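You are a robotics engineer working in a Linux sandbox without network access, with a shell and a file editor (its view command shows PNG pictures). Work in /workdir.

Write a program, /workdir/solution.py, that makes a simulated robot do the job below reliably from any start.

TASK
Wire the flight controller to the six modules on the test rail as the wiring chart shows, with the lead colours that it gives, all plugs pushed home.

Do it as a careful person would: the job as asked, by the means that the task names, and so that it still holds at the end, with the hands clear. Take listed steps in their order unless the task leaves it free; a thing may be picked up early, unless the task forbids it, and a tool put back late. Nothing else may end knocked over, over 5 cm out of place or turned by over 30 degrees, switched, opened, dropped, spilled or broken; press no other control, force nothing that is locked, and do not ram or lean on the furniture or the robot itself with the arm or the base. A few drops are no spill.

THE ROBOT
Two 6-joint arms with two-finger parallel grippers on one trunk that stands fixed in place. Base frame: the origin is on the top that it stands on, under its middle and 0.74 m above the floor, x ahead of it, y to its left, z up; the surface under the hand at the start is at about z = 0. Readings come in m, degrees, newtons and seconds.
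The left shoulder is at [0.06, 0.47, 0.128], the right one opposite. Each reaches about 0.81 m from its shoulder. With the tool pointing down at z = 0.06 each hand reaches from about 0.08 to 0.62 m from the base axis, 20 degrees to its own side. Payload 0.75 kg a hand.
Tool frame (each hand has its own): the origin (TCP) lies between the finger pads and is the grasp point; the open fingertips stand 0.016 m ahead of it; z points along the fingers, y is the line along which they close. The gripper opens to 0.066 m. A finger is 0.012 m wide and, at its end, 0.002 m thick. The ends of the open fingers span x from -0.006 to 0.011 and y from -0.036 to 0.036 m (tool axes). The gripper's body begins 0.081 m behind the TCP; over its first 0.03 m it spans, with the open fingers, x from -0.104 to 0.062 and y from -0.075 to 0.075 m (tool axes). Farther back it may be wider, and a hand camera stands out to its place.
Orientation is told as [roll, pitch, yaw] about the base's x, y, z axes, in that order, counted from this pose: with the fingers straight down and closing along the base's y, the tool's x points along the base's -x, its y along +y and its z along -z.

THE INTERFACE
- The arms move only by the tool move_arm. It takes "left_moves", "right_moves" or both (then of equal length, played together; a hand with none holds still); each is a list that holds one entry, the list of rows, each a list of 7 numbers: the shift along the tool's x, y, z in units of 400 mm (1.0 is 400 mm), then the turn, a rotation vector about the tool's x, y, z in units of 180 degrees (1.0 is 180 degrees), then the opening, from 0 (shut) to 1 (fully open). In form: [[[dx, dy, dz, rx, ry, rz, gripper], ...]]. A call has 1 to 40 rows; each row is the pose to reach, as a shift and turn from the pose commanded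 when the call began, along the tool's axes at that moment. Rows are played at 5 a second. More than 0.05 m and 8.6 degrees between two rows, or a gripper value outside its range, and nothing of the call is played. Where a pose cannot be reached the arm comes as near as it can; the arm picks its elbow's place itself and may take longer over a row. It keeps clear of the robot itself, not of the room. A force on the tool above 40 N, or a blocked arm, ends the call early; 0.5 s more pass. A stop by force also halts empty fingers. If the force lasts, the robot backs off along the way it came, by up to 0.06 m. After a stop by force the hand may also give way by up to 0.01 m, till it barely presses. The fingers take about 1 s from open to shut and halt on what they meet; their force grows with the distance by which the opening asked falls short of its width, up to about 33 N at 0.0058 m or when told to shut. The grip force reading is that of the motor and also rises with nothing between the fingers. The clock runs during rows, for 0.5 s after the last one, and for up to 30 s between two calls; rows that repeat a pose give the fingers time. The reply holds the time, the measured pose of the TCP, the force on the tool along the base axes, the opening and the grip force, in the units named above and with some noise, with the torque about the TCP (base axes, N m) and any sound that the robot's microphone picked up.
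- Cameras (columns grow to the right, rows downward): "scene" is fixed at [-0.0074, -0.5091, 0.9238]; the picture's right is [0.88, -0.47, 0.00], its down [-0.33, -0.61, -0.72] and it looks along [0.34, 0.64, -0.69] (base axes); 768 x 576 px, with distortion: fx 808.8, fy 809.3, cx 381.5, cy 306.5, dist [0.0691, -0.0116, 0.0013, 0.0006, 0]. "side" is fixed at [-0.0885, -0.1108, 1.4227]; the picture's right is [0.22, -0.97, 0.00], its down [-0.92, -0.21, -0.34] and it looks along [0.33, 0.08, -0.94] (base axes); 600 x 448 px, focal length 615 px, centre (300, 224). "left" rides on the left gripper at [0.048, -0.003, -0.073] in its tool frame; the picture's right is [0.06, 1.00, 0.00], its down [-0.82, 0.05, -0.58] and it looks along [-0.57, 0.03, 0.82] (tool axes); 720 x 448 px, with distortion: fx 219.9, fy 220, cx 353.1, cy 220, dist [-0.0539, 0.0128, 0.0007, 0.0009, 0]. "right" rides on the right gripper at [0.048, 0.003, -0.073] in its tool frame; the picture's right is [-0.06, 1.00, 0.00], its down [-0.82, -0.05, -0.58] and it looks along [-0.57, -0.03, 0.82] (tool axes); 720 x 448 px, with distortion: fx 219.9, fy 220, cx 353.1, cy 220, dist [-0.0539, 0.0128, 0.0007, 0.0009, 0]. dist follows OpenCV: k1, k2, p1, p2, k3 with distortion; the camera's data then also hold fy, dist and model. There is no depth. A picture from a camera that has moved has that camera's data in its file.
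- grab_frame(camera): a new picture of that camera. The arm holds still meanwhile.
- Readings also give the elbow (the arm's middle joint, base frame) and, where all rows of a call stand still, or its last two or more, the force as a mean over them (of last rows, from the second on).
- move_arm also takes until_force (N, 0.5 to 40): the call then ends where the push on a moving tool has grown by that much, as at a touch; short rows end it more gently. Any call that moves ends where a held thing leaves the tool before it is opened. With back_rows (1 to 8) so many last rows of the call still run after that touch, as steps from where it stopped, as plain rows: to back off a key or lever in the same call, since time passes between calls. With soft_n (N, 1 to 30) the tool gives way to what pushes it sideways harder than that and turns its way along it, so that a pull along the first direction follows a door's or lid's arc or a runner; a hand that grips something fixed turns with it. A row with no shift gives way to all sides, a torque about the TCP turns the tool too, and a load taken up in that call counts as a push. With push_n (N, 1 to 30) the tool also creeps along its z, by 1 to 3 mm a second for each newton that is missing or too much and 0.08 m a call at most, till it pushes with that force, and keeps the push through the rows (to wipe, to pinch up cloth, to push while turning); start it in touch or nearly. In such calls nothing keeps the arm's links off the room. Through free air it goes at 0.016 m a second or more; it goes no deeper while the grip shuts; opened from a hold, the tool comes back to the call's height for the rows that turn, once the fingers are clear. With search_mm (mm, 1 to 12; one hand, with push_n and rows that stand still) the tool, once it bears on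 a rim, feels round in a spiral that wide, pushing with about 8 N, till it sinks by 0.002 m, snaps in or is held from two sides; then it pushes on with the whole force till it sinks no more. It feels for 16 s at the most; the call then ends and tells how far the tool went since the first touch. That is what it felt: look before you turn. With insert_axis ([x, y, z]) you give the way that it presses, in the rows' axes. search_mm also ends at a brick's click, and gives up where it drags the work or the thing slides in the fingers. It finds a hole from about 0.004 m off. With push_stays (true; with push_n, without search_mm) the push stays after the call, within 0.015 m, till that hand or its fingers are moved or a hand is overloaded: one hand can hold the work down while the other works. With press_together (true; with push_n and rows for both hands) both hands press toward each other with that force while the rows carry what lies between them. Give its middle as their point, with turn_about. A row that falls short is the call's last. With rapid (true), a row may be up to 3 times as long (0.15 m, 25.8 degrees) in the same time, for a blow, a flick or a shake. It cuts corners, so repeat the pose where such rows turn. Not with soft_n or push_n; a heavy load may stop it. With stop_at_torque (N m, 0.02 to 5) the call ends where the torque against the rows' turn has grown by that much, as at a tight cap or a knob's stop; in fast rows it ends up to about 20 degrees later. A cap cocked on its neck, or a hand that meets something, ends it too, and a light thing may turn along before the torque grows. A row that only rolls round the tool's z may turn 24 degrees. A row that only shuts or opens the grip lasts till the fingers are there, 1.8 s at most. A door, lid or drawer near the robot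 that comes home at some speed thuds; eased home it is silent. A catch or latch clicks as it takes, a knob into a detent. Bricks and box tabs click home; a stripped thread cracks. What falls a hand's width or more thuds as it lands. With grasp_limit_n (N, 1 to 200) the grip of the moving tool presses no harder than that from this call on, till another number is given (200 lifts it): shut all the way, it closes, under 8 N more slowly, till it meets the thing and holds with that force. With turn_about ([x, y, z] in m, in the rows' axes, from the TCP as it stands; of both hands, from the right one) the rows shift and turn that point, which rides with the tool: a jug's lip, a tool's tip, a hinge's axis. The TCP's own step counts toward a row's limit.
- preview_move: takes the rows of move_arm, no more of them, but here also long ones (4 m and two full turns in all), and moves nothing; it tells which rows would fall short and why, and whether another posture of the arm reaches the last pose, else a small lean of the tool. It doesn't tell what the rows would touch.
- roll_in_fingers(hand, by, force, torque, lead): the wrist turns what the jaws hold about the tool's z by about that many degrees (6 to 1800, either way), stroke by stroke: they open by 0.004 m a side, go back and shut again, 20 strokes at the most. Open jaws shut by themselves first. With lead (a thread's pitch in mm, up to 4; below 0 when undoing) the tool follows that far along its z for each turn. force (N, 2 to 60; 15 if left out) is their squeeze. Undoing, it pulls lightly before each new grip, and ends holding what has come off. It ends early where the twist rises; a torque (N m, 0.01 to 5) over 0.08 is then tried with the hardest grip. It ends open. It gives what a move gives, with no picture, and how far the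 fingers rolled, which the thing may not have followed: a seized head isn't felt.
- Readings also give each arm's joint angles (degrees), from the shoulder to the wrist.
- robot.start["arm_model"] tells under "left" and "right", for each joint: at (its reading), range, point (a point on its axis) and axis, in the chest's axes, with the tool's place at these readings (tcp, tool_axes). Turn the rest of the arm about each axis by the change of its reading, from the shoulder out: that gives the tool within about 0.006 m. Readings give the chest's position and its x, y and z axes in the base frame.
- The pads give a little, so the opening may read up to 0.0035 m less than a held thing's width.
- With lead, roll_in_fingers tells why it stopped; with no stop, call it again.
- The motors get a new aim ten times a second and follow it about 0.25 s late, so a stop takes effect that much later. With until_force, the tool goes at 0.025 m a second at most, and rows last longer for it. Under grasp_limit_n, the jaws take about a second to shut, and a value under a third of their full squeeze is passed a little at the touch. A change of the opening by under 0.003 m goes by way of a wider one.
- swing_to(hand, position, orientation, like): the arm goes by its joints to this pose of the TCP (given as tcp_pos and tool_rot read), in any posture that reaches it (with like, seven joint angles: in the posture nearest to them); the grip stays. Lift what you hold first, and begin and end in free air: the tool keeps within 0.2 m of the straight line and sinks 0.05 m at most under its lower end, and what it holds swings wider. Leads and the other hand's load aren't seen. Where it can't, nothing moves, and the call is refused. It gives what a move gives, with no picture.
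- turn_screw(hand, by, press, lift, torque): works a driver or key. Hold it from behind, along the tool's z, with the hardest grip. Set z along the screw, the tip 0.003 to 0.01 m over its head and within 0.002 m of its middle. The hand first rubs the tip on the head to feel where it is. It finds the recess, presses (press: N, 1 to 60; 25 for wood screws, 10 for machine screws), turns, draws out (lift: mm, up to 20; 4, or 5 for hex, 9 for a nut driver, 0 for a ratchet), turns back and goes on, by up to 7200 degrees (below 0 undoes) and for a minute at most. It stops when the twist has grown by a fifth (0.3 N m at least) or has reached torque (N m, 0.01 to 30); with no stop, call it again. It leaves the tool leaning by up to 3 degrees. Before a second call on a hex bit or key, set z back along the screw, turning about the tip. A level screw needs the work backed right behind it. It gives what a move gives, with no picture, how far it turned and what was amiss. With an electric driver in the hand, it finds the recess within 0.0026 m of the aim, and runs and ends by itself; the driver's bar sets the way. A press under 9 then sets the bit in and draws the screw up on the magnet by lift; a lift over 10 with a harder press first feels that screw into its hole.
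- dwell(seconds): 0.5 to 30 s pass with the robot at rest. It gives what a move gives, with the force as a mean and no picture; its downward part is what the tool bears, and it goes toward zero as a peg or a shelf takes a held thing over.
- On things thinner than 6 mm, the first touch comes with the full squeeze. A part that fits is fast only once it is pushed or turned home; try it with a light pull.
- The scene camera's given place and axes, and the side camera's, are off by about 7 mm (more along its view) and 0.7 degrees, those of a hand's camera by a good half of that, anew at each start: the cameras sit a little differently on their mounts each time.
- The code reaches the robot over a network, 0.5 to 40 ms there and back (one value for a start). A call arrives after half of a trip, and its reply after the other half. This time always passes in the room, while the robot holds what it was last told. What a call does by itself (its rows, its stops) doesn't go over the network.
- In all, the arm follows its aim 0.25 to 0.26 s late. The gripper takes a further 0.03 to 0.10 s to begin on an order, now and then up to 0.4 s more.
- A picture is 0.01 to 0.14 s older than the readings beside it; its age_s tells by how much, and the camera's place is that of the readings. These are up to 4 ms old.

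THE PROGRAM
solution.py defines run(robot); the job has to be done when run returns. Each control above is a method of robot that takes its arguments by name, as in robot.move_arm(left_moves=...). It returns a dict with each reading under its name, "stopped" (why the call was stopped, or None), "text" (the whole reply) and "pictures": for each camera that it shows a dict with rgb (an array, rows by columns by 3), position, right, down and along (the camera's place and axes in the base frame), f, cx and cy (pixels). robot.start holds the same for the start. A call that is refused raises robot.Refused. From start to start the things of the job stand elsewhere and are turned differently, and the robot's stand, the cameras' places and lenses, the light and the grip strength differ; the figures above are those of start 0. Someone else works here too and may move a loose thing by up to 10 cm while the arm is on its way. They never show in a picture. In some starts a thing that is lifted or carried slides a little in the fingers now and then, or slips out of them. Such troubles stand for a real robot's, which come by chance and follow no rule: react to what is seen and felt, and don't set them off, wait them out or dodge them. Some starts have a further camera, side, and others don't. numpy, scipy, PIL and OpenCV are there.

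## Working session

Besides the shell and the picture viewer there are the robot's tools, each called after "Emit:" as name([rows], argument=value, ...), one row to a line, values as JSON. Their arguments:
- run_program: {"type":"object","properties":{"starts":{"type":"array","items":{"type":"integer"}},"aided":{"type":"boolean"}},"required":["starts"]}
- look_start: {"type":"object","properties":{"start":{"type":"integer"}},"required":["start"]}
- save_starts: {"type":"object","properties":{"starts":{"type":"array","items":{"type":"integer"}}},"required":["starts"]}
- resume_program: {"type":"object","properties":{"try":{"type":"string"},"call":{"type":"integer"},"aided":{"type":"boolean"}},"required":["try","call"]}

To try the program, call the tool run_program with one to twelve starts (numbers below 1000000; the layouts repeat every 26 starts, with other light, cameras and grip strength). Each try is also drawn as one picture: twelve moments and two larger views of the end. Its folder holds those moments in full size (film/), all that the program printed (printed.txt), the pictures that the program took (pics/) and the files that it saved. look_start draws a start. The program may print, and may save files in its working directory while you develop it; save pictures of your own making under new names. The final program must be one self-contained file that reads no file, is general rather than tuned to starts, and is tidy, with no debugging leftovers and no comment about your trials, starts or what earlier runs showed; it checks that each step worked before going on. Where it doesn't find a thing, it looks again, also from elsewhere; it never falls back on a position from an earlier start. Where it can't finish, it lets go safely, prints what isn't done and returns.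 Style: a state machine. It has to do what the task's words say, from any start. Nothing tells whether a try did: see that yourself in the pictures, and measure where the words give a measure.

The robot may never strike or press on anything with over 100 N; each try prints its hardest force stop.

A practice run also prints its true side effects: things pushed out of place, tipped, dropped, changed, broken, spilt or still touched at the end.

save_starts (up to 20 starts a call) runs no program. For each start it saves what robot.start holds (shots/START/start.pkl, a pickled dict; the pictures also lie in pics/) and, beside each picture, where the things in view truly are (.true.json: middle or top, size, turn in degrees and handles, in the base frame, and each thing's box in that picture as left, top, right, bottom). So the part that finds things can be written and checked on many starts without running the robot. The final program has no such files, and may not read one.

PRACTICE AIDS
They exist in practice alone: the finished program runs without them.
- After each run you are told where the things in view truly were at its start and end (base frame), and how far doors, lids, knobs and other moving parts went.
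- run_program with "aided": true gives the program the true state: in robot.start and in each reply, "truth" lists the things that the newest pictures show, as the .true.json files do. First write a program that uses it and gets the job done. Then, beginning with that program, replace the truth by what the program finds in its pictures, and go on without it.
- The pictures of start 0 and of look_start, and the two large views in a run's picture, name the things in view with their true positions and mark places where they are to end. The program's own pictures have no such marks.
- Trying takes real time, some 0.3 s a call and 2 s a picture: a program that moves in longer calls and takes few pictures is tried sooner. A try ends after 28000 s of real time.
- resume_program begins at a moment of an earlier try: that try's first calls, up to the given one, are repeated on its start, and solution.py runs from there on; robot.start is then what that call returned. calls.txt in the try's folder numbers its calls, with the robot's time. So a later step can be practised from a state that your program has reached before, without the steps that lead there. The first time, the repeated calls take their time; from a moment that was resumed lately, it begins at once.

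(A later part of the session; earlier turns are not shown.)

View /workdir/tmp/a.png

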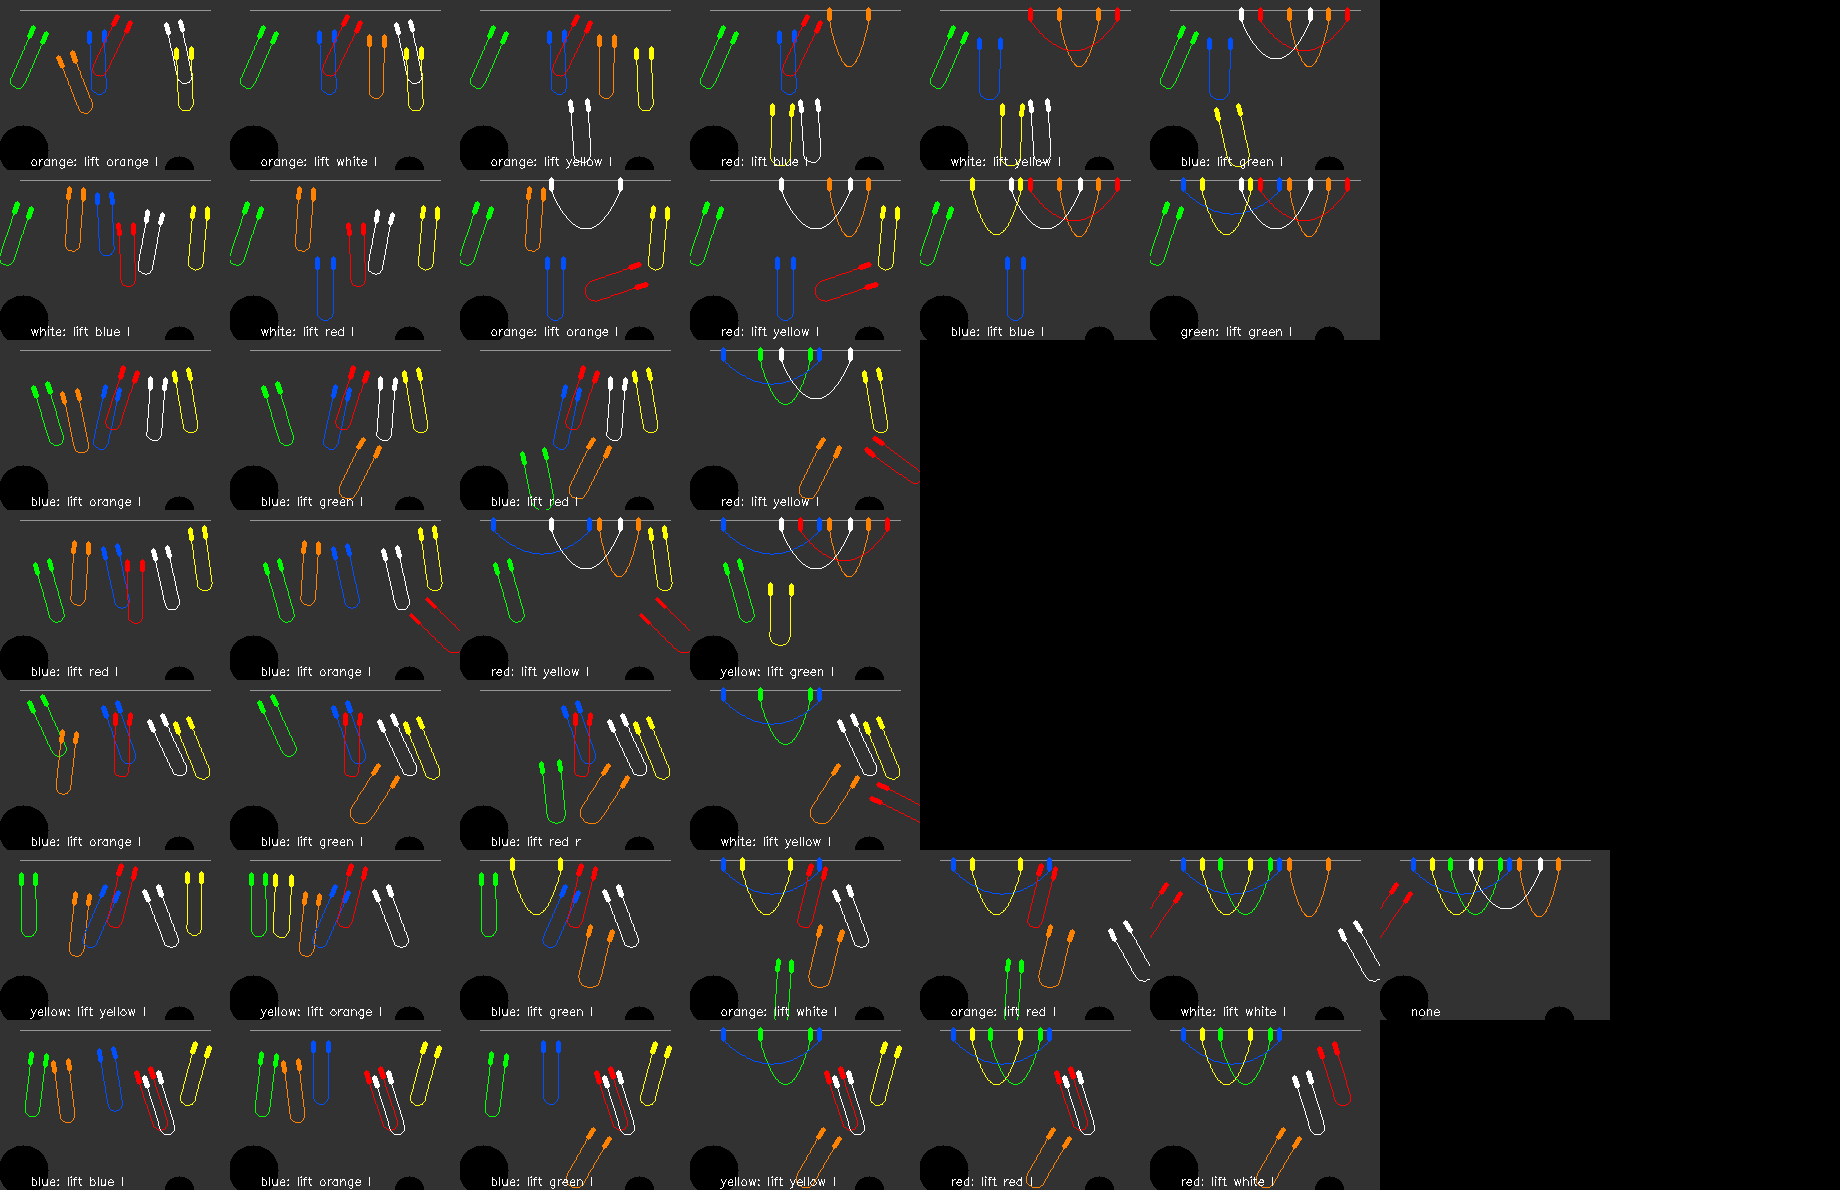

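```bash
cd /workdir && ls -la . src tmp runs | head -120 && wc -l src/*.py && cat build.py dev.py off.py
```

```text
.:
total 260
drwxr-xr-x  8 agent agent  4096 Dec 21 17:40 .
drwxr-xr-x 22 root  root   4096 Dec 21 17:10 ..
-rw-r--r--  1 agent agent  5376 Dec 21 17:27 ba.py
-rw-r--r--  1 agent agent   515 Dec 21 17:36 build.py
-rw-r--r--  1 agent agent  3668 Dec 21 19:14 dev.py
-rw-r--r--  1 agent agent   773 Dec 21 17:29 geo.py
-rw-r--r--  1 agent agent  2624 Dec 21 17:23 kin.py
-rw-r--r--  1 agent agent  1477 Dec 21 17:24 lib0.py
-rw-r--r--  1 agent agent   745 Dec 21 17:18 mont.py
-rw-r--r--  1 agent agent  4409 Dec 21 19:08 off.py
drwxr-xr-x  2 agent agent  4096 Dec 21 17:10 pics
drwxr-xr-x 21 agent agent  4096 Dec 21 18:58 runs
-rw-r--r--  1 agent agent  3469 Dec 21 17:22 sfm.py
drwxr-xr-x 31 agent agent  4096 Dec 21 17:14 shots
-rw-r--r--  1 agent agent 89694 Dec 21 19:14 sol.py
-rw-r--r--  1 agent agent 68592 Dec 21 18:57 solution.py
drwxr-xr-x  2 agent agent  4096 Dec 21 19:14 src
drwxr-xr-x  3 agent agent  4096 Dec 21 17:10 start0
-rw-r--r--  1 agent agent  2058 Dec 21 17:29 t1.py
-rw-r--r--  1 agent agent  1375 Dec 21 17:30 t2.py
-rw-r--r--  1 agent agent  1123 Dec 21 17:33 t3.py
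-rw-r--r--  1 agent agent  1129 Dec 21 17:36 t4.py
-rw-r--r--  1 agent agent   888 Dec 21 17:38 t5.py
-rw-r--r--  1 agent agent   220 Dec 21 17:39 t6.py
-rw-r--r--  1 agent agent  1405 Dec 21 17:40 t7.py
drwxr-xr-x  2 agent agent  4096 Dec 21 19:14 tmp

runs:
total 84
drwxr-xr-x 21 agent agent 4096 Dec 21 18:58 .
drwxr-xr-x  8 agent agent 4096 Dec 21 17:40 ..
drwxr-xr-x  4 agent agent 4096 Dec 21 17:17 003_start15
drwxr-xr-x  4 agent agent 4096 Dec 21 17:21 004_start15
drwxr-xr-x  4 agent agent 4096 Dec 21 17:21 004_start18
drwxr-xr-x  4 agent agent 4096 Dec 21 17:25 005_start11
drwxr-xr-x  4 agent agent 4096 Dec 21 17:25 005_start15
drwxr-xr-x  4 agent agent 4096 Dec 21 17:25 005_start20
drwxr-xr-x  4 agent agent 4096 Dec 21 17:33 006_start11
drwxr-xr-x  6 agent agent 4096 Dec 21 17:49 007_start15
drwxr-xr-x  6 agent agent 4096 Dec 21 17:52 008_start15
drwxr-xr-x  5 agent agent 4096 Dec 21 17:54 009_start15
drwxr-xr-x  6 agent agent 4096 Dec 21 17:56 010_start15
drwxr-xr-x  6 agent agent 4096 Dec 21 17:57 011_start15
drwxr-xr-x  5 agent agent 4096 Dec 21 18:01 012_start15
drwxr-xr-x  5 agent agent 4096 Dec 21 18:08 013_start15
drwxr-xr-x  6 agent agent 4096 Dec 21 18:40 014_start11
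drwxr-xr-x  6 agent agent 4096 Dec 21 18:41 014_start15
drwxr-xr-x  5 agent agent 4096 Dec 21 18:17 014_start20
drwxr-xr-x  5 agent agent 4096 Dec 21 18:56 015_start11
drwxr-xr-x  5 agent agent 4096 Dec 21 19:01 016_start11

src:
total 120
drwxr-xr-x 2 agent agent  4096 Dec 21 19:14 .
drwxr-xr-x 8 agent agent  4096 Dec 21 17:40 ..
-rw-r--r-- 1 agent agent  2868 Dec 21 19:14 00_head.py
-rw-r--r-- 1 agent agent  1834 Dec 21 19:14 10_geometry.py
-rw-r--r-- 1 agent agent  4152 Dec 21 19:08 20_picture.py
-rw-r--r-- 1 agent agent  9022 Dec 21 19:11 30_arm.py
-rw-r--r-- 1 agent agent  5131 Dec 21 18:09 40_calibrate.py
-rw-r--r-- 1 agent agent  5241 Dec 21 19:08 50_rail.py
-rw-r--r-- 1 agent agent  2752 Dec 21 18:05 55_colour.py
-rw-r--r-- 1 agent agent  8480 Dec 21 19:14 60_plugs.py
-rw-r--r-- 1 agent agent  8082 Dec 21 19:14 62_cables.py
-rw-r--r-- 1 agent agent  5015 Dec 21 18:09 65_chart.py
-rw-r--r-- 1 agent agent  2345 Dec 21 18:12 70_survey.py
-rw-r--r-- 1 agent agent  3583 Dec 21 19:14 75_grasps.py
-rw-r--r-- 1 agent agent 16000 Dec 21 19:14 77_planner.py
-rw-r--r-- 1 agent agent 11521 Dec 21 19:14 80_job.py

tmp:
total 14168
drwxr-xr-x 2 agent agent    4096 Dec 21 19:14 .
drwxr-xr-x 8 agent agent    4096 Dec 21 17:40 ..
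-rw-r--r-- 1 agent agent  166142 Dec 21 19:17 a.png
-rw-r--r-- 1 agent agent 3337943 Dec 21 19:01 b.png
-rw-r--r-- 1 agent agent   25572 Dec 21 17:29 ba_11_left.pkl
-rw-r--r-- 1 agent agent   12488 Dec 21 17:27 ba_11_right.pkl
-rw-r--r-- 1 agent agent   26844 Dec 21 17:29 ba_15_left.pkl
-rw-r--r-- 1 agent agent   11336 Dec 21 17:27 ba_15_right.pkl
-rw-r--r-- 1 agent agent   26604 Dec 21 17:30 ba_20_left.pkl
-rw-r--r-- 1 agent agent   10448 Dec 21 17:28 ba_20_right.pkl
-rw-r--r-- 1 agent agent   10881 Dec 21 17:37 cal11.pkl
-rw-r--r-- 1 agent agent   11505 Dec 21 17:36 cal15.pkl
-rw-r--r-- 1 agent agent   12427 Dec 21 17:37 cal20.pkl
-rw-r--r-- 1 agent agent    2462 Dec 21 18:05 dims.py
-rw-r--r-- 1 agent agent     318 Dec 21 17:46 e1.py
-rw-r--r-- 1 agent agent    1327 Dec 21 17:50 e2.py
-rw-r--r-- 1 agent agent    1312 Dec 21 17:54 e3.py
-rw-r--r-- 1 agent agent     565 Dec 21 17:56 e4.py
-rw-r--r-- 1 agent agent     916 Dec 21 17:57 e5.py
-rw-r--r-- 1 agent agent     520 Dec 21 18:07 e6.py
-rw-r--r-- 1 agent agent    1957 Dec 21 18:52 e7.py
-rw-r--r-- 1 agent agent    2283 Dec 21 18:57 e8.py
-rw-r--r-- 1 agent agent     348 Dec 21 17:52 lib_e.py
-rw-r--r-- 1 agent agent 4284697 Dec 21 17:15 m0.png
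-rw-r--r-- 1 agent agent 2602672 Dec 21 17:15 m1.png
-rw-r--r-- 1 agent agent 2483472 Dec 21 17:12 m2.png
-rw-r--r-- 1 agent agent  343915 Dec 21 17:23 sfm2_004_start15.pkl
-rw-r--r-- 1 agent agent  343699 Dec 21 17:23 sfm2_004_start18.pkl
-rw-r--r-- 1 agent agent  343881 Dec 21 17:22 sfm_004_start15.pkl
-rw-r--r-- 1 agent agent  343665 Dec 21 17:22 sfm_004_start18.pkl
-rw-r--r-- 1 agent agent     433 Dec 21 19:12 t2.py
-rw-r--r-- 1 agent agent    1083 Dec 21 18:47 t_cab.py
-rw-r--r-- 1 agent agent     594 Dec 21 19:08 t_leads.py
-rw-r--r-- 1 agent agent    3145 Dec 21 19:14 t_plan.py
-rw-r--r-- 1 agent agent     862 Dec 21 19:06 t_reach.py
-rw-r--r-- 1 agent agent    1337 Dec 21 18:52 t_views.py
-rw-r--r-- 1 agent agent     268 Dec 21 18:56 v1.py
   57 src/00_head.py
   65 src/10_geometry.py
   82 src/20_picture.py
  179 src/30_arm.py
   94 src/40_calibrate.py
  101 src/50_rail.py
   49 src/55_colour.py
  174 src/60_plugs.py
  130 src/62_cables.py
   89 src/65_chart.py
   49 src/70_survey.py
   68 src/75_grasps.py
  269 src/77_planner.py
  265 src/80_job.py
 1671 total
"""build.py [final | lib | extra files...]"""
import sys, glob, re
args=sys.argv[1:]
src=''.join(open(f).read() for f in sorted(glob.glob('/workdir/src/*.py')))
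open('/workdir/sol.py','w').write(src+open('/workdir/dev.py').read())
if args==['final']:
    open('/workdir/solution.py','w').write(''.join(l for l in src.splitlines(True) if not l.rstrip().endswith('#dev')))
elif args!=['lib']:
    open('/workdir/solution.py','w').write(src+open('/workdir/dev.py').read()+''.join('\n\n'+open(f).read() for f in args))


# ---- dev only
import pickle, time, os
np.set_printoptions(suppress=True, linewidth=200)
_LOG = []; _T0 = time.time()
def show(T): return f"{(T[:3,3]*1000).round(1)} {Rotation.from_matrix(T[:3,:3]).as_euler('xyz',degrees=True).round(1)}"
def trace(kind, *a):
    if not _LOG: _LOG.extend([open('log.txt', 'w') if not os.environ.get('OFFLINE') else None, 0, 0])
    f = _LOG[0]
    if f is None:
        if kind == 'note': print(*a)
        return
    if kind == 'state':
        job, name = a
        f.write(f'== {name} call {_LOG[1]} t {time.time() - _T0:.0f}\n')
        if name in ('scan', 'inspect', 'carry', 'check'): keep(f'{_LOG[1]:04d}_{name}', job)
    elif kind == 'move':
        arm = a[0]; _LOG[1] += 1; t = arm.tool
        r = Rotation.from_matrix(t[:3, :3] @ FINGERS_DOWN).as_euler('xyz', degrees=True)
        extra = ' | '.join(l for l in arm.text.split('\n') if not l.startswith(('left', 'right', 'chest', 'time_s')))
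        extra = extra.replace('; the commanded pose is now the measured one', '')
        a = (a[0], a[1], {k: v for k, v in a[2].items() if k != 'insert_axis'})
        f.write(f"{_LOG[1]} mv {arm.name[0]} n{a[1]} {(t[:3, 3] * 1000).round(1)} {r.round(1)} e{(difference(arm.aim, arm.reading)[:3] * 1000).round(1)} F{arm.force} op{arm.opening*1000:.1f} sq{arm.squeeze} {a[2] or ''} {extra}\n")
    elif kind == 'picture':
        p = a[0]; _LOG[1] += 1; _LOG[2] += 1
        os.makedirs('pk', exist_ok=True)
        d = dict(p.__dict__); d.update(arm=p.arm.name, errors=p.arm.errors, frame=p.arm.frame, white=p.arm.white, mat=p.arm.mat, clear=None, clear_inside=None, rgb=cv2.imencode('.png', p.rgb)[1])
        pickle.dump(d, open(f'pk/{_LOG[1]:04d}.pkl', 'wb'))
        f.write(f"{_LOG[1]} pic {p.arm.name}\n")
    elif kind == 'lead':
        with open('leads.txt', 'a') as g: g.write(a[0].name[0] + ' ' + ' '.join(f'{v:.3f}' for v in np.degrees(np.r_[a[0].joints, a[1], a[2]])) + '\n')
    elif kind == 'call':
        _LOG[1] += 1
    else:
        f.write('# ' + ' '.join(map(str, a)) + '\n')
    f.flush()


def keep(name, *things):
    """state for resume_program"""
    import copy, io
    class P(pickle.Pickler):
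        def persistent_id(self, o):
            if hasattr(o, 'move_arm') and not isinstance(o, type): return 'robot'
        def reducer_override(self, o):
            if isinstance(o, type) and o.__name__ in globals() and globals()[o.__name__] is o: return eval, (f'__import__("builtins")._G["{o.__name__}"]',)
            if isinstance(o, Picture):
                d = dict(o.__dict__); d.update(rgb=np.zeros((448, 720, 3), 'u1')[:1, :1], layers=None, features=None, clear=None, clear_inside=None)
                return object.__new__, (Picture,), d
            return NotImplemented
    os.makedirs('state', exist_ok=True)
    P(open(f'state/{name}.pkl', 'wb')).dump(things)
def recall(robot, path):
    import builtins; builtins._G = globals()
    class U(pickle.Unpickler):
        def persistent_load(self, pid): return robot
    return U(open(path, 'rb')).load()
def revive(robot, path):
    """a fresh Job with what a kept one knew"""
    old = recall(robot, path)[0]; job = Job(robot)
    for new, was in ((job.left, old.left), (job.right, old.right)):
        for k in ('errors', 'frame', 'lead', 'way', 'white', 'mat', 'room', 'aim', 'grip', 'joints', 'reading'): setattr(new, k, getattr(was, k))
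        if 'move_arm' in dir(robot): new.read(robot.start)
    job.arm = job.left if old.arm is old.left else job.right
    for k in ('wiring', 'home', 'hoists', 'failures', 'current', 'awkward'):
        if hasattr(old, k) and hasattr(job, k): setattr(job, k, getattr(old, k))
    return job
import os; os.environ['OFFLINE']='1'
from sol import *
import types, glob, sys, re
def fake(st):
    return types.SimpleNamespace(start=pickle.load(open(f'/workdir/shots/{st}/start.pkl','rb')))
def from_log(arm,l):
    arm.reading=pose(l['R'],l['p']); arm.joints=arm.solve(arm.reading,np.radians(l['q'])[arm.used])[0]; arm.opening=l['op']
    return Picture(arm,l['pic'])
_A={}
def load(path):
    """a traced picture, with the calibration that it had"""
    d=pickle.load(open(path,'rb')); import copy
    if d['arm'] not in _A: _A[d['arm']]=Arm(fake(0),d['arm'])
    arm=copy.copy(_A[d['arm']]); arm.errors=d['errors']; arm.frame=d['frame']; arm.white=d['white']; arm.mat=d['mat']
    p=Picture.__new__(Picture); p.__dict__.update(d); p.arm=arm; p.rgb=cv2.imdecode(d['rgb'],1); p.refresh()
    return p
COL=dict(red=(255,0,0),orange=(255,130,0),yellow=(255,255,0),green=(0,255,0),blue=(0,80,255),purple=(170,0,255),white=(255,255,255),black=(0,255,255))
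def classes(p):
    L=shades(p); return np.clip(sum(L[k][...,None]*np.array(COL[k]) for k in L),0,255).astype('u1')
def cal_arm(st):
    log=pickle.load(open(f'runs/005_start{st}/log.pkl','rb')); L=Arm(fake(st),'left'); c=pickle.load(open(f'tmp/cal{st}.pkl','rb')); L.errors,L.frame=c[:2]
    L.survey=[from_log(L,l) for l in log if l['arm']=='left']; learn_colours(L); return L,log
def save(name,rows):
    cv2.imwrite(f'/workdir/tmp/{name}.png',np.vstack([np.hstack(r) for r in rows])[...,::-1])
def draw(p,plug,im,col=(255,255,0),S=1,o=(0,0)):
    for sh in outlines(p,plug):
        if sh.part!='stub': cv2.polylines(im,[np.round(((sh.pixels-o+0.5)*S-0.5)*16).astype('i4')],True,col,1,cv2.LINE_AA,4)
def zoom(p,plug,S=4,w=64,h=64,cl=False,more=(),edges=None):
    c=p.project(plug[:3,3]); o=np.round(c-[w/2,h/2]).astype(int)
    src=classes(p) if cl else (255*(p.rgb/255.)**0.7).astype('u1')
    im=cv2.resize(cv2.getRectSubPix(src,(w,h),(o[0]+(w-1)/2,o[1]+(h-1)/2)),None,fx=S,fy=S,interpolation=cv2.INTER_CUBIC)
    draw(p,plug,im,(255,0,255),S,o)
    if edges:
        for e,wt in zip(*plug_edges(p,edges,plug,2)[2:]):
            if wt>0.1: cv2.circle(im,tuple(np.round(((e-o+0.5)*S-0.5)*16).astype(int).tolist()),16,(0,int(255*wt),0),-1,cv2.LINE_AA,4)
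    for m in more: draw(p,m,im,(0,255,255),S,o)
    return np.ascontiguousarray(im[::-1,::-1])
def show(T): return f"{(T[:3,3]*1000).round(1)} {Rotation.from_matrix(T[:3,:3]).as_euler('xyz',degrees=True).round(1)}"
def crop(p,x0,y0,x1,y1,S=3,g=0.7):
    im=(255*(p.rgb[y0:y1,x0:x1]/255.)**g).astype('u1')
    return np.ascontiguousarray(cv2.resize(im,None,fx=S,fy=S,interpolation=cv2.INTER_CUBIC)[::-1,::-1])
def pks(run): return sorted(glob.glob(f'/workdir/runs/{run:03d}_*/pk/*.pkl'))
def rundir(run,st=None): return glob.glob(f'/workdir/runs/{run:03d}_start{"*" if st is None else st}')[0]
def pk(run,st,n): return load(f'{rundir(run,st)}/pk/{n:04d}.pkl')
def states(run,st):
    return [(l.split()[1],int(l.split()[3]),float(l.split()[5])) for l in open(rundir(run,st)+'/log.txt') if l.startswith('==')]
def pics_after(run,st,call,n):
    fs=[f for f in sorted(glob.glob(rundir(run,st)+'/pk/*.pkl')) if int(f[-8:-4])>call][:n]
    return [load(f) for f in fs]
def top(pics,x0=0.05,x1=-0.25,y0=0.31,y1=-0.31,s=0.0013,z=0.005):
    pts=grid((x0,y0,z),(0,-s,0),(-s,0,0),int((y0-y1)/s),int((x0-x1)/s)); best=np.zeros(pts.shape[:2]); im=np.zeros(pts.shape,'u1')
    for p in pics:
        d=pts-p.pose[:3,3]; q=(p.sample(p.clear,pts)>0.99)*p.pose[2,3]/np.linalg.norm(d,axis=2)**2
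        m=q>best; im[m]=p.sample(p.rgb,pts)[m]; best[m]=q[m]
    return (255*(im/255.)**0.8).astype('u1')
def label(im,t):
    im=np.ascontiguousarray(im); cv2.putText(im,str(t),(3,14),0,0.5,(255,255,0),1); return im
def sheet(name,ims,cols):
    ims=list(ims)
    while len(ims)%cols: ims.append(ims[0]*0)
    save(name,[ims[k:k+cols] for k in range(0,len(ims),cols)])
WIRING=dict(white=(0,9),yellow=(1,7),red=(2,11),green=(3,8),blue=(4,6),orange=(5,10))
def draw_leads(im,leads,x0=0.05,y0=0.33,s=0.0012):
    im=np.ascontiguousarray(im)
    px=lambda p: np.round((np.array([x0,y0])-np.asarray(p)[...,:2])[...,::-1]/s*16).astype('i4')
    for L in leads:
        for q in L.course: cv2.circle(im,px(q).tolist(),12,(0,0,0),-1,cv2.LINE_AA,4)
        for e in L.ends: cv2.polylines(im,[px(apply(e,[(-.01,-.007,0),(.01,-.007,0),(.02,0,0),(.01,.007,0),(-.01,.007,0)]))],True,(255,0,255),1,cv2.LINE_AA,4)
    return im
```

```bash
cd /workdir && cat src/00_head.py src/10_geometry.py src/20_picture.py src/30_arm.py
```

```text
"""Wire the flight controller to the six modules on the test rail, as the wiring chart shows."""
import copy
import itertools
from collections import namedtuple

import cv2
import numpy as np
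from scipy.optimize import least_squares, linear_sum_assignment
from scipy.sparse import coo_matrix
from scipy.sparse.csgraph import connected_components
from scipy.spatial.distance import cdist
from scipy.spatial.transform import Rotation

# The robot (m, s, radians).
FINGERS_DOWN = np.diag([-1.0, 1.0, -1.0])
FULL_OPENING = 0.066
ROW_TIME, ROW_TURN = 0.2, np.radians(7)
EASY_STRETCH, MOST_STRETCH = 0.92, 0.965
TRUNK_RADIUS, FOOT_RADIUS = 0.045, 0.075
FINGER_END = np.array([0.003, 0.0, 0.016])          # middle of the fingers' ends, tool axes
FINGER_OUTLINE = np.array([[-0.010, -0.0002, -0.058], [-0.0025, -0.0002, 0.0163], [0.0085, -0.0002, 0.0165],
                           [0.0085, 0.002, 0.0165], [0.017, 0.028, -0.030], [0.019, 0.07, -0.040]])
JOINT_LEAD = np.radians([[-0.2, -0.9, -0.45, -0.15, -0.3, -0.2], [0.2, 0.2, 0.45, 0.35, 0.2, 0.2]])
LEAD_RANGE = np.radians([0.3, 1.2, 0.6, 0.4, 0.4, 0.3])
ERROR_SPREAD = np.array([1e-5] + [0.035] * 5 + [0.007] * 3 + [0.004] * 2 + [0.008])

# The rail, in its own frame: x = 0 is its face, y = 0 the controller's middle, z = 0 the bench.
PORT_Y = 0.029 * (2.5 - np.arange(6))
MODULE_Y = np.array([0.245, 0.190, 0.135, -0.135, -0.190, -0.245])
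SOCKET_Y = np.r_[PORT_Y, MODULE_Y]
SOCKET_Z = 0.021
SOCKET_RIM, SOCKET_MOUTH = np.array([0.0128, 0.0074]), np.array([0.0110, 0.0056])

# A plug, in its own frame: x toward its tip from the middle of its body, y along its width.
BODY_HALF, TIP = np.array([0.010, 0.007, 0.005]), 0.017
CABLE_RADIUS, CABLE_LENGTH, CABLE_STEP = 0.00175, 0.34, 0.005
PLAN_STEP, PLAN_Z = 0.001, 0.004

# Paints as they look in white light, and how far (degrees) their hue may stray.
PAINTS = {"red": ((180, 35, 35), 11), "orange": ((235, 115, 38), 11), "yellow": ((205, 168, 25), 13),
          "green": ((50, 140, 68), 22), "blue": ((48, 100, 200), 20), "purple": ((78, 44, 150), 18)}
CONTROLLER_PAINT = (40, 95, 72)
LEADS = ("white", "yellow", "orange", "red", "green", "blue")
LYING_SPREAD = (0.01, 0.01, 0.0005, 0.05, 0.05, 0.4)
LOOSE_SPREAD = (0.005, 0.005, 0.003, 0.3, 0.2, 0.2)
HELD_SPREAD = (0.003, 0.0004, 0.003, 0.015, 0.2, 0.015)
RAIL_DEPTH, RAIL_END = 0.048, 0.285
RAIL_BOXES = [((-0.007, -RAIL_END, -0.01), (RAIL_DEPTH + 0.007, RAIL_END, 0.007)),
              ((0.0, -0.267, 0.0), (RAIL_DEPTH, 0.267, 0.046)),
              ((0.008, -0.262, 0.0), (RAIL_DEPTH, 0.262, 0.058)),
              ((0.018, 0.115, 0.0), (RAIL_DEPTH, 0.155, 0.085)), ((0.018, -0.155, 0.0), (RAIL_DEPTH, -0.115, 0.085))]

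# Handling.
TILTS = (0, 10, 20, 30)
PLUG_OPENING, CABLE_OPENING, PINCH_Z = 0.024, 0.016, -0.0002
MOST_HOISTS = 4
MAP_CORNER, MAP_STEP, MAP_SHAPE = np.array([0.14, 0.48]), 0.004, (170, 240)


# --------------------------------------------------------------------------- geometry

def pose(rotation=np.eye(3), place=(0, 0, 0)):
    matrix = np.eye(4)
    matrix[:3, :3], matrix[:3, 3] = rotation, place
    return matrix


def turn(vector):
    return cv2.Rodrigues(np.asarray(vector, float))[0]


def turn_vector(rotation):
    return Rotation.from_matrix(rotation).as_rotvec()


def euler(roll, pitch, yaw):
    return Rotation.from_euler("xyz", [roll, pitch, yaw], degrees=True).as_matrix()


def inverse(matrix):
    return pose(matrix[:3, :3].T, -matrix[:3, :3].T @ matrix[:3, 3])


def apply(matrix, points):
    return np.asarray(points) @ matrix[:3, :3].T + matrix[:3, 3]


def shifted(matrix, shift):
    return pose(place=shift) @ matrix


def difference(goal, present):
    """Shift and turn from one pose to another, along the fixed axes."""
    return np.r_[goal[:3, 3] - present[:3, 3], turn_vector(goal[:3, :3] @ present[:3, :3].T)]


def nudged(matrix, step):
    return pose(turn(step[3:]) @ matrix[:3, :3], matrix[:3, 3] + step[:3])


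def hand_pose(place, tilt=0.0, yaw=0.0):
    """The fingers point down, leaning forward by tilt, turned about the vertical by yaw (degrees)."""
    return pose(euler(0, -tilt, yaw) @ FINGERS_DOWN, place)


def wrapped(degrees):
    return (degrees + 180.0) % 360.0 - 180.0


def bearing(vectors):
    """The direction of vectors on the bench, in degrees."""
    return np.degrees(np.arctan2(vectors[..., 1], vectors[..., 0]))


def towards(degrees):
    return np.stack([np.cos(np.radians(degrees)), np.sin(np.radians(degrees))], -1)


def vertex(before, at, after):
    """Where the parabola through three samples has its top, from the middle one."""
    bend = before - 2 * at + after
    return float(np.clip(0.5 * (before - after) / bend, -1, 1)) if bend < 0 else 0.0


# --------------------------------------------------------------------------- pictures

class Picture:
    """A hand camera's picture. Its pose follows the arm's calibration and is told in the arm's frame."""

    def __init__(self, arm, data):
        self.arm, self.rgb = arm, np.ascontiguousarray(data["rgb"])
        self.focal = np.array([data["f"], data.get("fy", data["f"])])
        self.centre = np.array([data["cx"], data["cy"]]) - 0.5
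        self.dist = np.array(data.get("dist", np.zeros(5)), float)
        u, _, v = np.linalg.svd(np.stack([data["right"], data["down"], data["along"]], 1))
        self.read_pose = pose(u @ v, data["position"])
        self.read_tool, self.joints, self.opening = arm.reading, arm.joints, arm.opening
        self.features = self.layers = None
        self.refresh()

    def pose_with(self, errors):
        return self.arm.bend(self.joints, errors[:6]) @ self.read_pose @ pose(turn(errors[6:9]), errors[9:12])

    def refresh(self):
        self.pose = self.arm.frame @ self.pose_with(self.arm.errors)
        self.tool = self.arm.frame @ self.arm.bend(self.joints, self.arm.errors[:6]) @ self.read_tool
        self.clear = self.clear_of_fingers(0.0)
        self.clear_inside = self.clear_of_fingers(0.0012)

    def pixels(self, seen):
        """Pixels of points that are given in the camera's own axes."""
        depth = np.maximum(seen[..., 2], 1e-4)
        x, y = np.clip(seen[..., 0] / depth, -4, 4), np.clip(seen[..., 1] / depth, -4, 4)
        k1, k2, p1, p2, k3 = self.dist
        r2 = x * x + y * y
        gain = 1 + r2 * (k1 + r2 * (k2 + r2 * k3))
        return self.centre + self.focal * np.stack([x * gain + 2 * p1 * x * y + p2 * (r2 + 2 * x * x),
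                                                    y * gain + p1 * (r2 + 2 * y * y) + 2 * p2 * x * y], -1)

    def project(self, points):
        return self.pixels(apply(inverse(self.pose), points))

    def rays(self, pixels):
        """Unit directions through pixels, in the camera's own axes."""
        lens = np.array([[self.focal[0], 0, self.centre[0]], [0, self.focal[1], self.centre[1]], [0, 0, 1]])
        flat = cv2.undistortPointsIter(np.asarray(pixels, float).reshape(-1, 1, 2), lens, self.dist,
                                       None, None, (3, 30, 1e-9))[:, 0]
        rays = np.c_[flat, np.ones(len(flat))]
        return rays / np.linalg.norm(rays, axis=1)[:, None]

    def shows(self, point):
        """Whether a point lies within the picture."""
        seen = apply(inverse(self.pose), point)
        pixel = self.pixels(seen)
        return bool(seen[2] > 0.02 and (pixel > 0).all() and (pixel < self.rgb.shape[1::-1]).all())

    def clear_of_fingers(self, pad):
        """1 where the gripper doesn't hide the room; with a pad, also what lies between its fingers."""
        height, width = self.rgb.shape[:2]
        clear = np.ones((height, width), np.float32)
        for side in (1, -1):
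            corners = (FINGER_OUTLINE + [0, self.opening / 2 + pad, 0]) * [1, side, 1]
            outline = np.concatenate([np.linspace(a, b, 8) for a, b in zip(corners, corners[1:])])
            line = self.project(apply(self.tool, outline))
            edge = width if side > 0 else -1
            line = np.r_[[[line[0, 0], height]], line, [[edge, line[-1, 1]], [edge, height]]]
            cv2.fillPoly(clear, [np.round(line * 8).astype(np.int32)], 0, shift=3)
        return clear

    def sample(self, layer, points):
        """A layer of the picture, read where a grid of points falls; 0 outside it."""
        return read_at(layer, self.project(points))


def read_at(layer, pixels):
    """A layer's values at a list or a grid of pixels; 0 outside it."""
    pixels = np.asarray(pixels, np.float32)
    return cv2.remap(layer, pixels[..., 0], pixels[..., 1], cv2.INTER_LINEAR).reshape(pixels.shape[:-1] + layer.shape[2:])


def grid(origin, across, down, columns, rows):
    """Points of a plane, one for each pixel of a flat view of it."""
    return (np.asarray(origin) + np.arange(columns)[None, :, None] * np.asarray(across)
            + np.arange(rows)[:, None, None] * np.asarray(down))


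# --------------------------------------------------------------------------- the arm

class Arm:
    """One arm. Poses are true ones, in the rail's frame once that is known; 'reading' and 'aim' are the motors'."""

    def __init__(self, robot, name):
        self.robot, self.name = robot, name
        model = robot.start["arm_model"][name]
        chest = np.array(robot.start["chest position"])
        self.used = [j for j, axis in enumerate(model["axis"]) if np.any(axis)]
        self.axes = np.array(model["axis"])[self.used]
        self.axes /= np.linalg.norm(self.axes, axis=1)[:, None]
        self.points = np.array(model["point"])[self.used] + chest
        self.zero = np.radians(model["at"])[self.used]
        self.limits = np.radians(model["range"])[self.used]
        u, _, v = np.linalg.svd(np.array(model["tool_axes"]).T)
        self.tool_at_zero = pose(u @ v, np.array(model["tcp"]) + chest)
        self.wrist = apply(inverse(self.tool_at_zero), self.points[4])
        self.length = np.linalg.norm(self.points[[2, 4]] - self.points[[1, 2]], axis=1).sum()
        self.errors = np.zeros(12)
        self.frame = np.eye(4)
        self.read(robot.start)
        self.aim, self.grip = self.reading, min(1.0, self.opening / FULL_OPENING)
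        self.lead, self.way = JOINT_LEAD.copy(), np.zeros(6, int)
        self.survey, self.room, self.white, self.mat = [], None, None, None

    # -- kinematics

    def chain(self, joints):
        """The tool's pose and its Jacobian."""
        link, lines = np.eye(4), []
        for axis, point, angle in zip(self.axes, self.points, joints - self.zero):
            lines.append((link[:3, :3] @ axis, apply(link, point)))
            rotation = turn(axis * angle)
            link = link @ pose(rotation, point - rotation @ point)
        tool = link @ self.tool_at_zero
        axes, points = np.array(lines).transpose(1, 0, 2)
        return tool, np.c_[np.cross(axes, tool[:3, 3] - points), axes].T

    def bend(self, joints, offsets):
        """What offsets of the joints do to the hand."""
        return self.chain(joints + offsets)[0] @ inverse(self.chain(joints)[0])

    def solve(self, goal, joints):
        """Joint angles for a pose, and how far (m) they fall short of it."""
        weight = np.array([1, 1, 1, 0.2, 0.2, 0.2])
        for _ in range(40):
            tool, jacobian = self.chain(joints)
            miss, jacobian = weight * difference(goal, tool), weight[:, None] * jacobian
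            if np.linalg.norm(miss) < 1e-6:
                break
            step = np.linalg.solve(jacobian.T @ jacobian + 1e-5 * np.eye(6), jacobian.T @ miss)
            joints = np.clip(joints + step / max(1, np.abs(step).max() / 0.3), *self.limits.T)
        return joints, np.linalg.norm(miss)

    def joints_for(self, goal, start=None):
        """The joint readings at which the hand truly has this pose, and how far they fall short."""
        joints, short = self.solve(inverse(self.frame) @ goal, (self.joints if start is None else start) + self.errors[:6])
        return joints - self.errors[:6], short

    def stretch(self, goal):
        """The share of its length that the arm needs for a pose."""
        return np.linalg.norm(apply(goal, self.wrist) - self.shoulder) / self.length

    def reaches(self, *goals):
        """Whether the hand can go through these poses, one after the other."""
        joints = self.joints
        for goal in goals:
            if self.stretch(goal) > MOST_STRETCH:
                return False
            joints, short = self.joints_for(goal, joints)
            if short > 1e-4 or np.minimum(joints - self.limits[:, 0], self.limits[:, 1] - joints).min() < np.radians(3):
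                return False
        return True

    def leaned(self, goal):
        """A pose in free air, its fingers leaned outward as far as the arm's length asks."""
        axis = np.cross(goal[:3, 3] - self.shoulder, (0, 0, 1))
        trials = [pose(turn(axis / np.linalg.norm(axis) * angle) @ goal[:3, :3], goal[:3, 3]) for angle in np.radians(range(0, 41, 5))]
        return next((trial for trial in trials if self.stretch(trial) < EASY_STRETCH), trials[-1])

    @property
    def shoulder(self):
        return apply(self.frame, self.points[1])

    @property
    def tool(self):
        return self.frame @ self.bend(self.joints, self.errors[:6]) @ self.reading

    # -- talking to the robot

    def read(self, reply):
        name = self.name
        self.reading = pose(euler(*reply[name + "_tool_rot"]) @ FINGERS_DOWN, reply[name + "_tcp_pos"])
        self.joints = self.solve(self.reading, np.radians(reply[name + "_joint angles"])[self.used])[0]
        self.opening, self.squeeze = reply[name + "_opening"], reply[name + "_grip_force"]
        self.force = np.array(reply[name + "_contact_force"])
        self.stopped, self.text = reply["stopped"], reply["text"]

    def look(self):
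        picture = Picture(self, self.robot.grab_frame(camera=self.name)["pictures"][self.name])
        trace("picture", picture)  #dev
        return picture

    def play(self, aims, grip=None, speed=0.2, rest=0, **options):
        """Lead the motors' aim through these poses. False if the call was stopped."""
        self.grip = self.grip if grip is None else grip
        path, last = [], self.aim
        for aim in aims:
            step = difference(aim, last)
            count = max(np.linalg.norm(step[:3]) / (speed * ROW_TIME), np.linalg.norm(step[3:]) / ROW_TURN, 1)
            count = int(np.ceil(count - 1e-6))
            path += [nudged(last, step * (k + 1) / count) for k in range(count)]
            last = aim
        path += path[-1:] * rest
        for first in range(0, len(path), 40):
            part = [inverse(self.aim) @ aim for aim in path[first:first + 40]]
            rows = [np.r_[row[:3, 3] / 0.4, turn_vector(row[:3, :3]) / np.pi, self.grip].tolist() for row in part]
            self.read(self.robot.move_arm(**{self.name + "_moves": [rows]}, **options))
            self.aim = path[first + len(rows) - 1]
            trace("move", self, len(rows), options)  #dev
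            if self.stopped:
                self.aim = self.reading
                return False
        return True

    # -- moving against the joints' friction

    def note_leads(self, before, learning):
        """Each joint trails its aim by a lead that depends on the way it moves; keep those up to date."""
        lead, went = self.solve(self.aim, self.joints)[0] - self.joints, self.joints - before
        trace("lead", self, lead, went)  #dev
        for j in np.flatnonzero(np.abs(went) > np.radians(0.04)):
            self.way[j] = way = int(went[j] > 0)
            if learning[j]:
                change = 0.7 * (lead[j] - self.lead[way, j])
                self.lead[:, j] += np.where(np.arange(2) == way, change, 0.5 * change)
        self.lead = np.clip(self.lead, JOINT_LEAD - LEAD_RANGE, JOINT_LEAD + LEAD_RANGE)

    def move(self, *goals, **options):
        """Go through true poses; the hand ends some millimetres off."""
        aims, joints = [], self.joints
        for goal in goals:
            before, joints = joints, self.joints_for(goal, joints)[0]
            way = np.clip((joints - before) / np.radians(0.5), -1, 1)
            aims.append(self.chain(joints + self.lead.mean(0) + 0.4 * way * (self.lead[1] - self.lead[0]))[0])
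        if not self.play(aims, **options):
            return False
        self.note_leads(before, np.abs(joints - before) > np.radians(1.5))
        return True

    def creep(self, goal, slack=0.0008, **options):
        """One short step to a true pose. A joint turns back only if it is off by more than the slack."""
        before, wanted = self.joints, self.joints_for(goal)[0]
        lever = np.maximum(np.linalg.norm(self.chain(before)[1][:3], axis=0), 0.06)
        way, every = (wanted > before).astype(int), np.arange(6)
        moving = np.abs(wanted - before) * lever > np.where(way == self.way, 0.00015, slack)
        aimed = np.where(moving, wanted + self.lead[way, every], self.solve(self.aim, before)[0])
        if not self.play([self.chain(aimed)[0]], **{"speed": 0.025, **options}):
            return False
        stuck = moving & (np.abs(self.joints - before) < np.radians(0.04))
        self.lead[way, every] += stuck * (2 * way - 1) * np.minimum(np.abs(wanted - before), 0.1 * (self.lead[1] - self.lead[0]))
        self.note_leads(before, moving)
        return True

    def miss(self, goal):
        return difference(goal, self.tool)

    def settle(self, goal, within=0.001, tries=4, **options):
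        """Creep till the hand is that near to a true pose."""
        for _ in range(tries):
            if np.linalg.norm(self.miss(goal)[:3]) < within or not self.creep(goal, **options):
                break
        return np.linalg.norm(self.miss(goal)[:3]) < within

    def fingers(self, opening, rest=2, **options):
        return self.play([self.aim], grip=opening / FULL_OPENING, rest=rest, **options)
```

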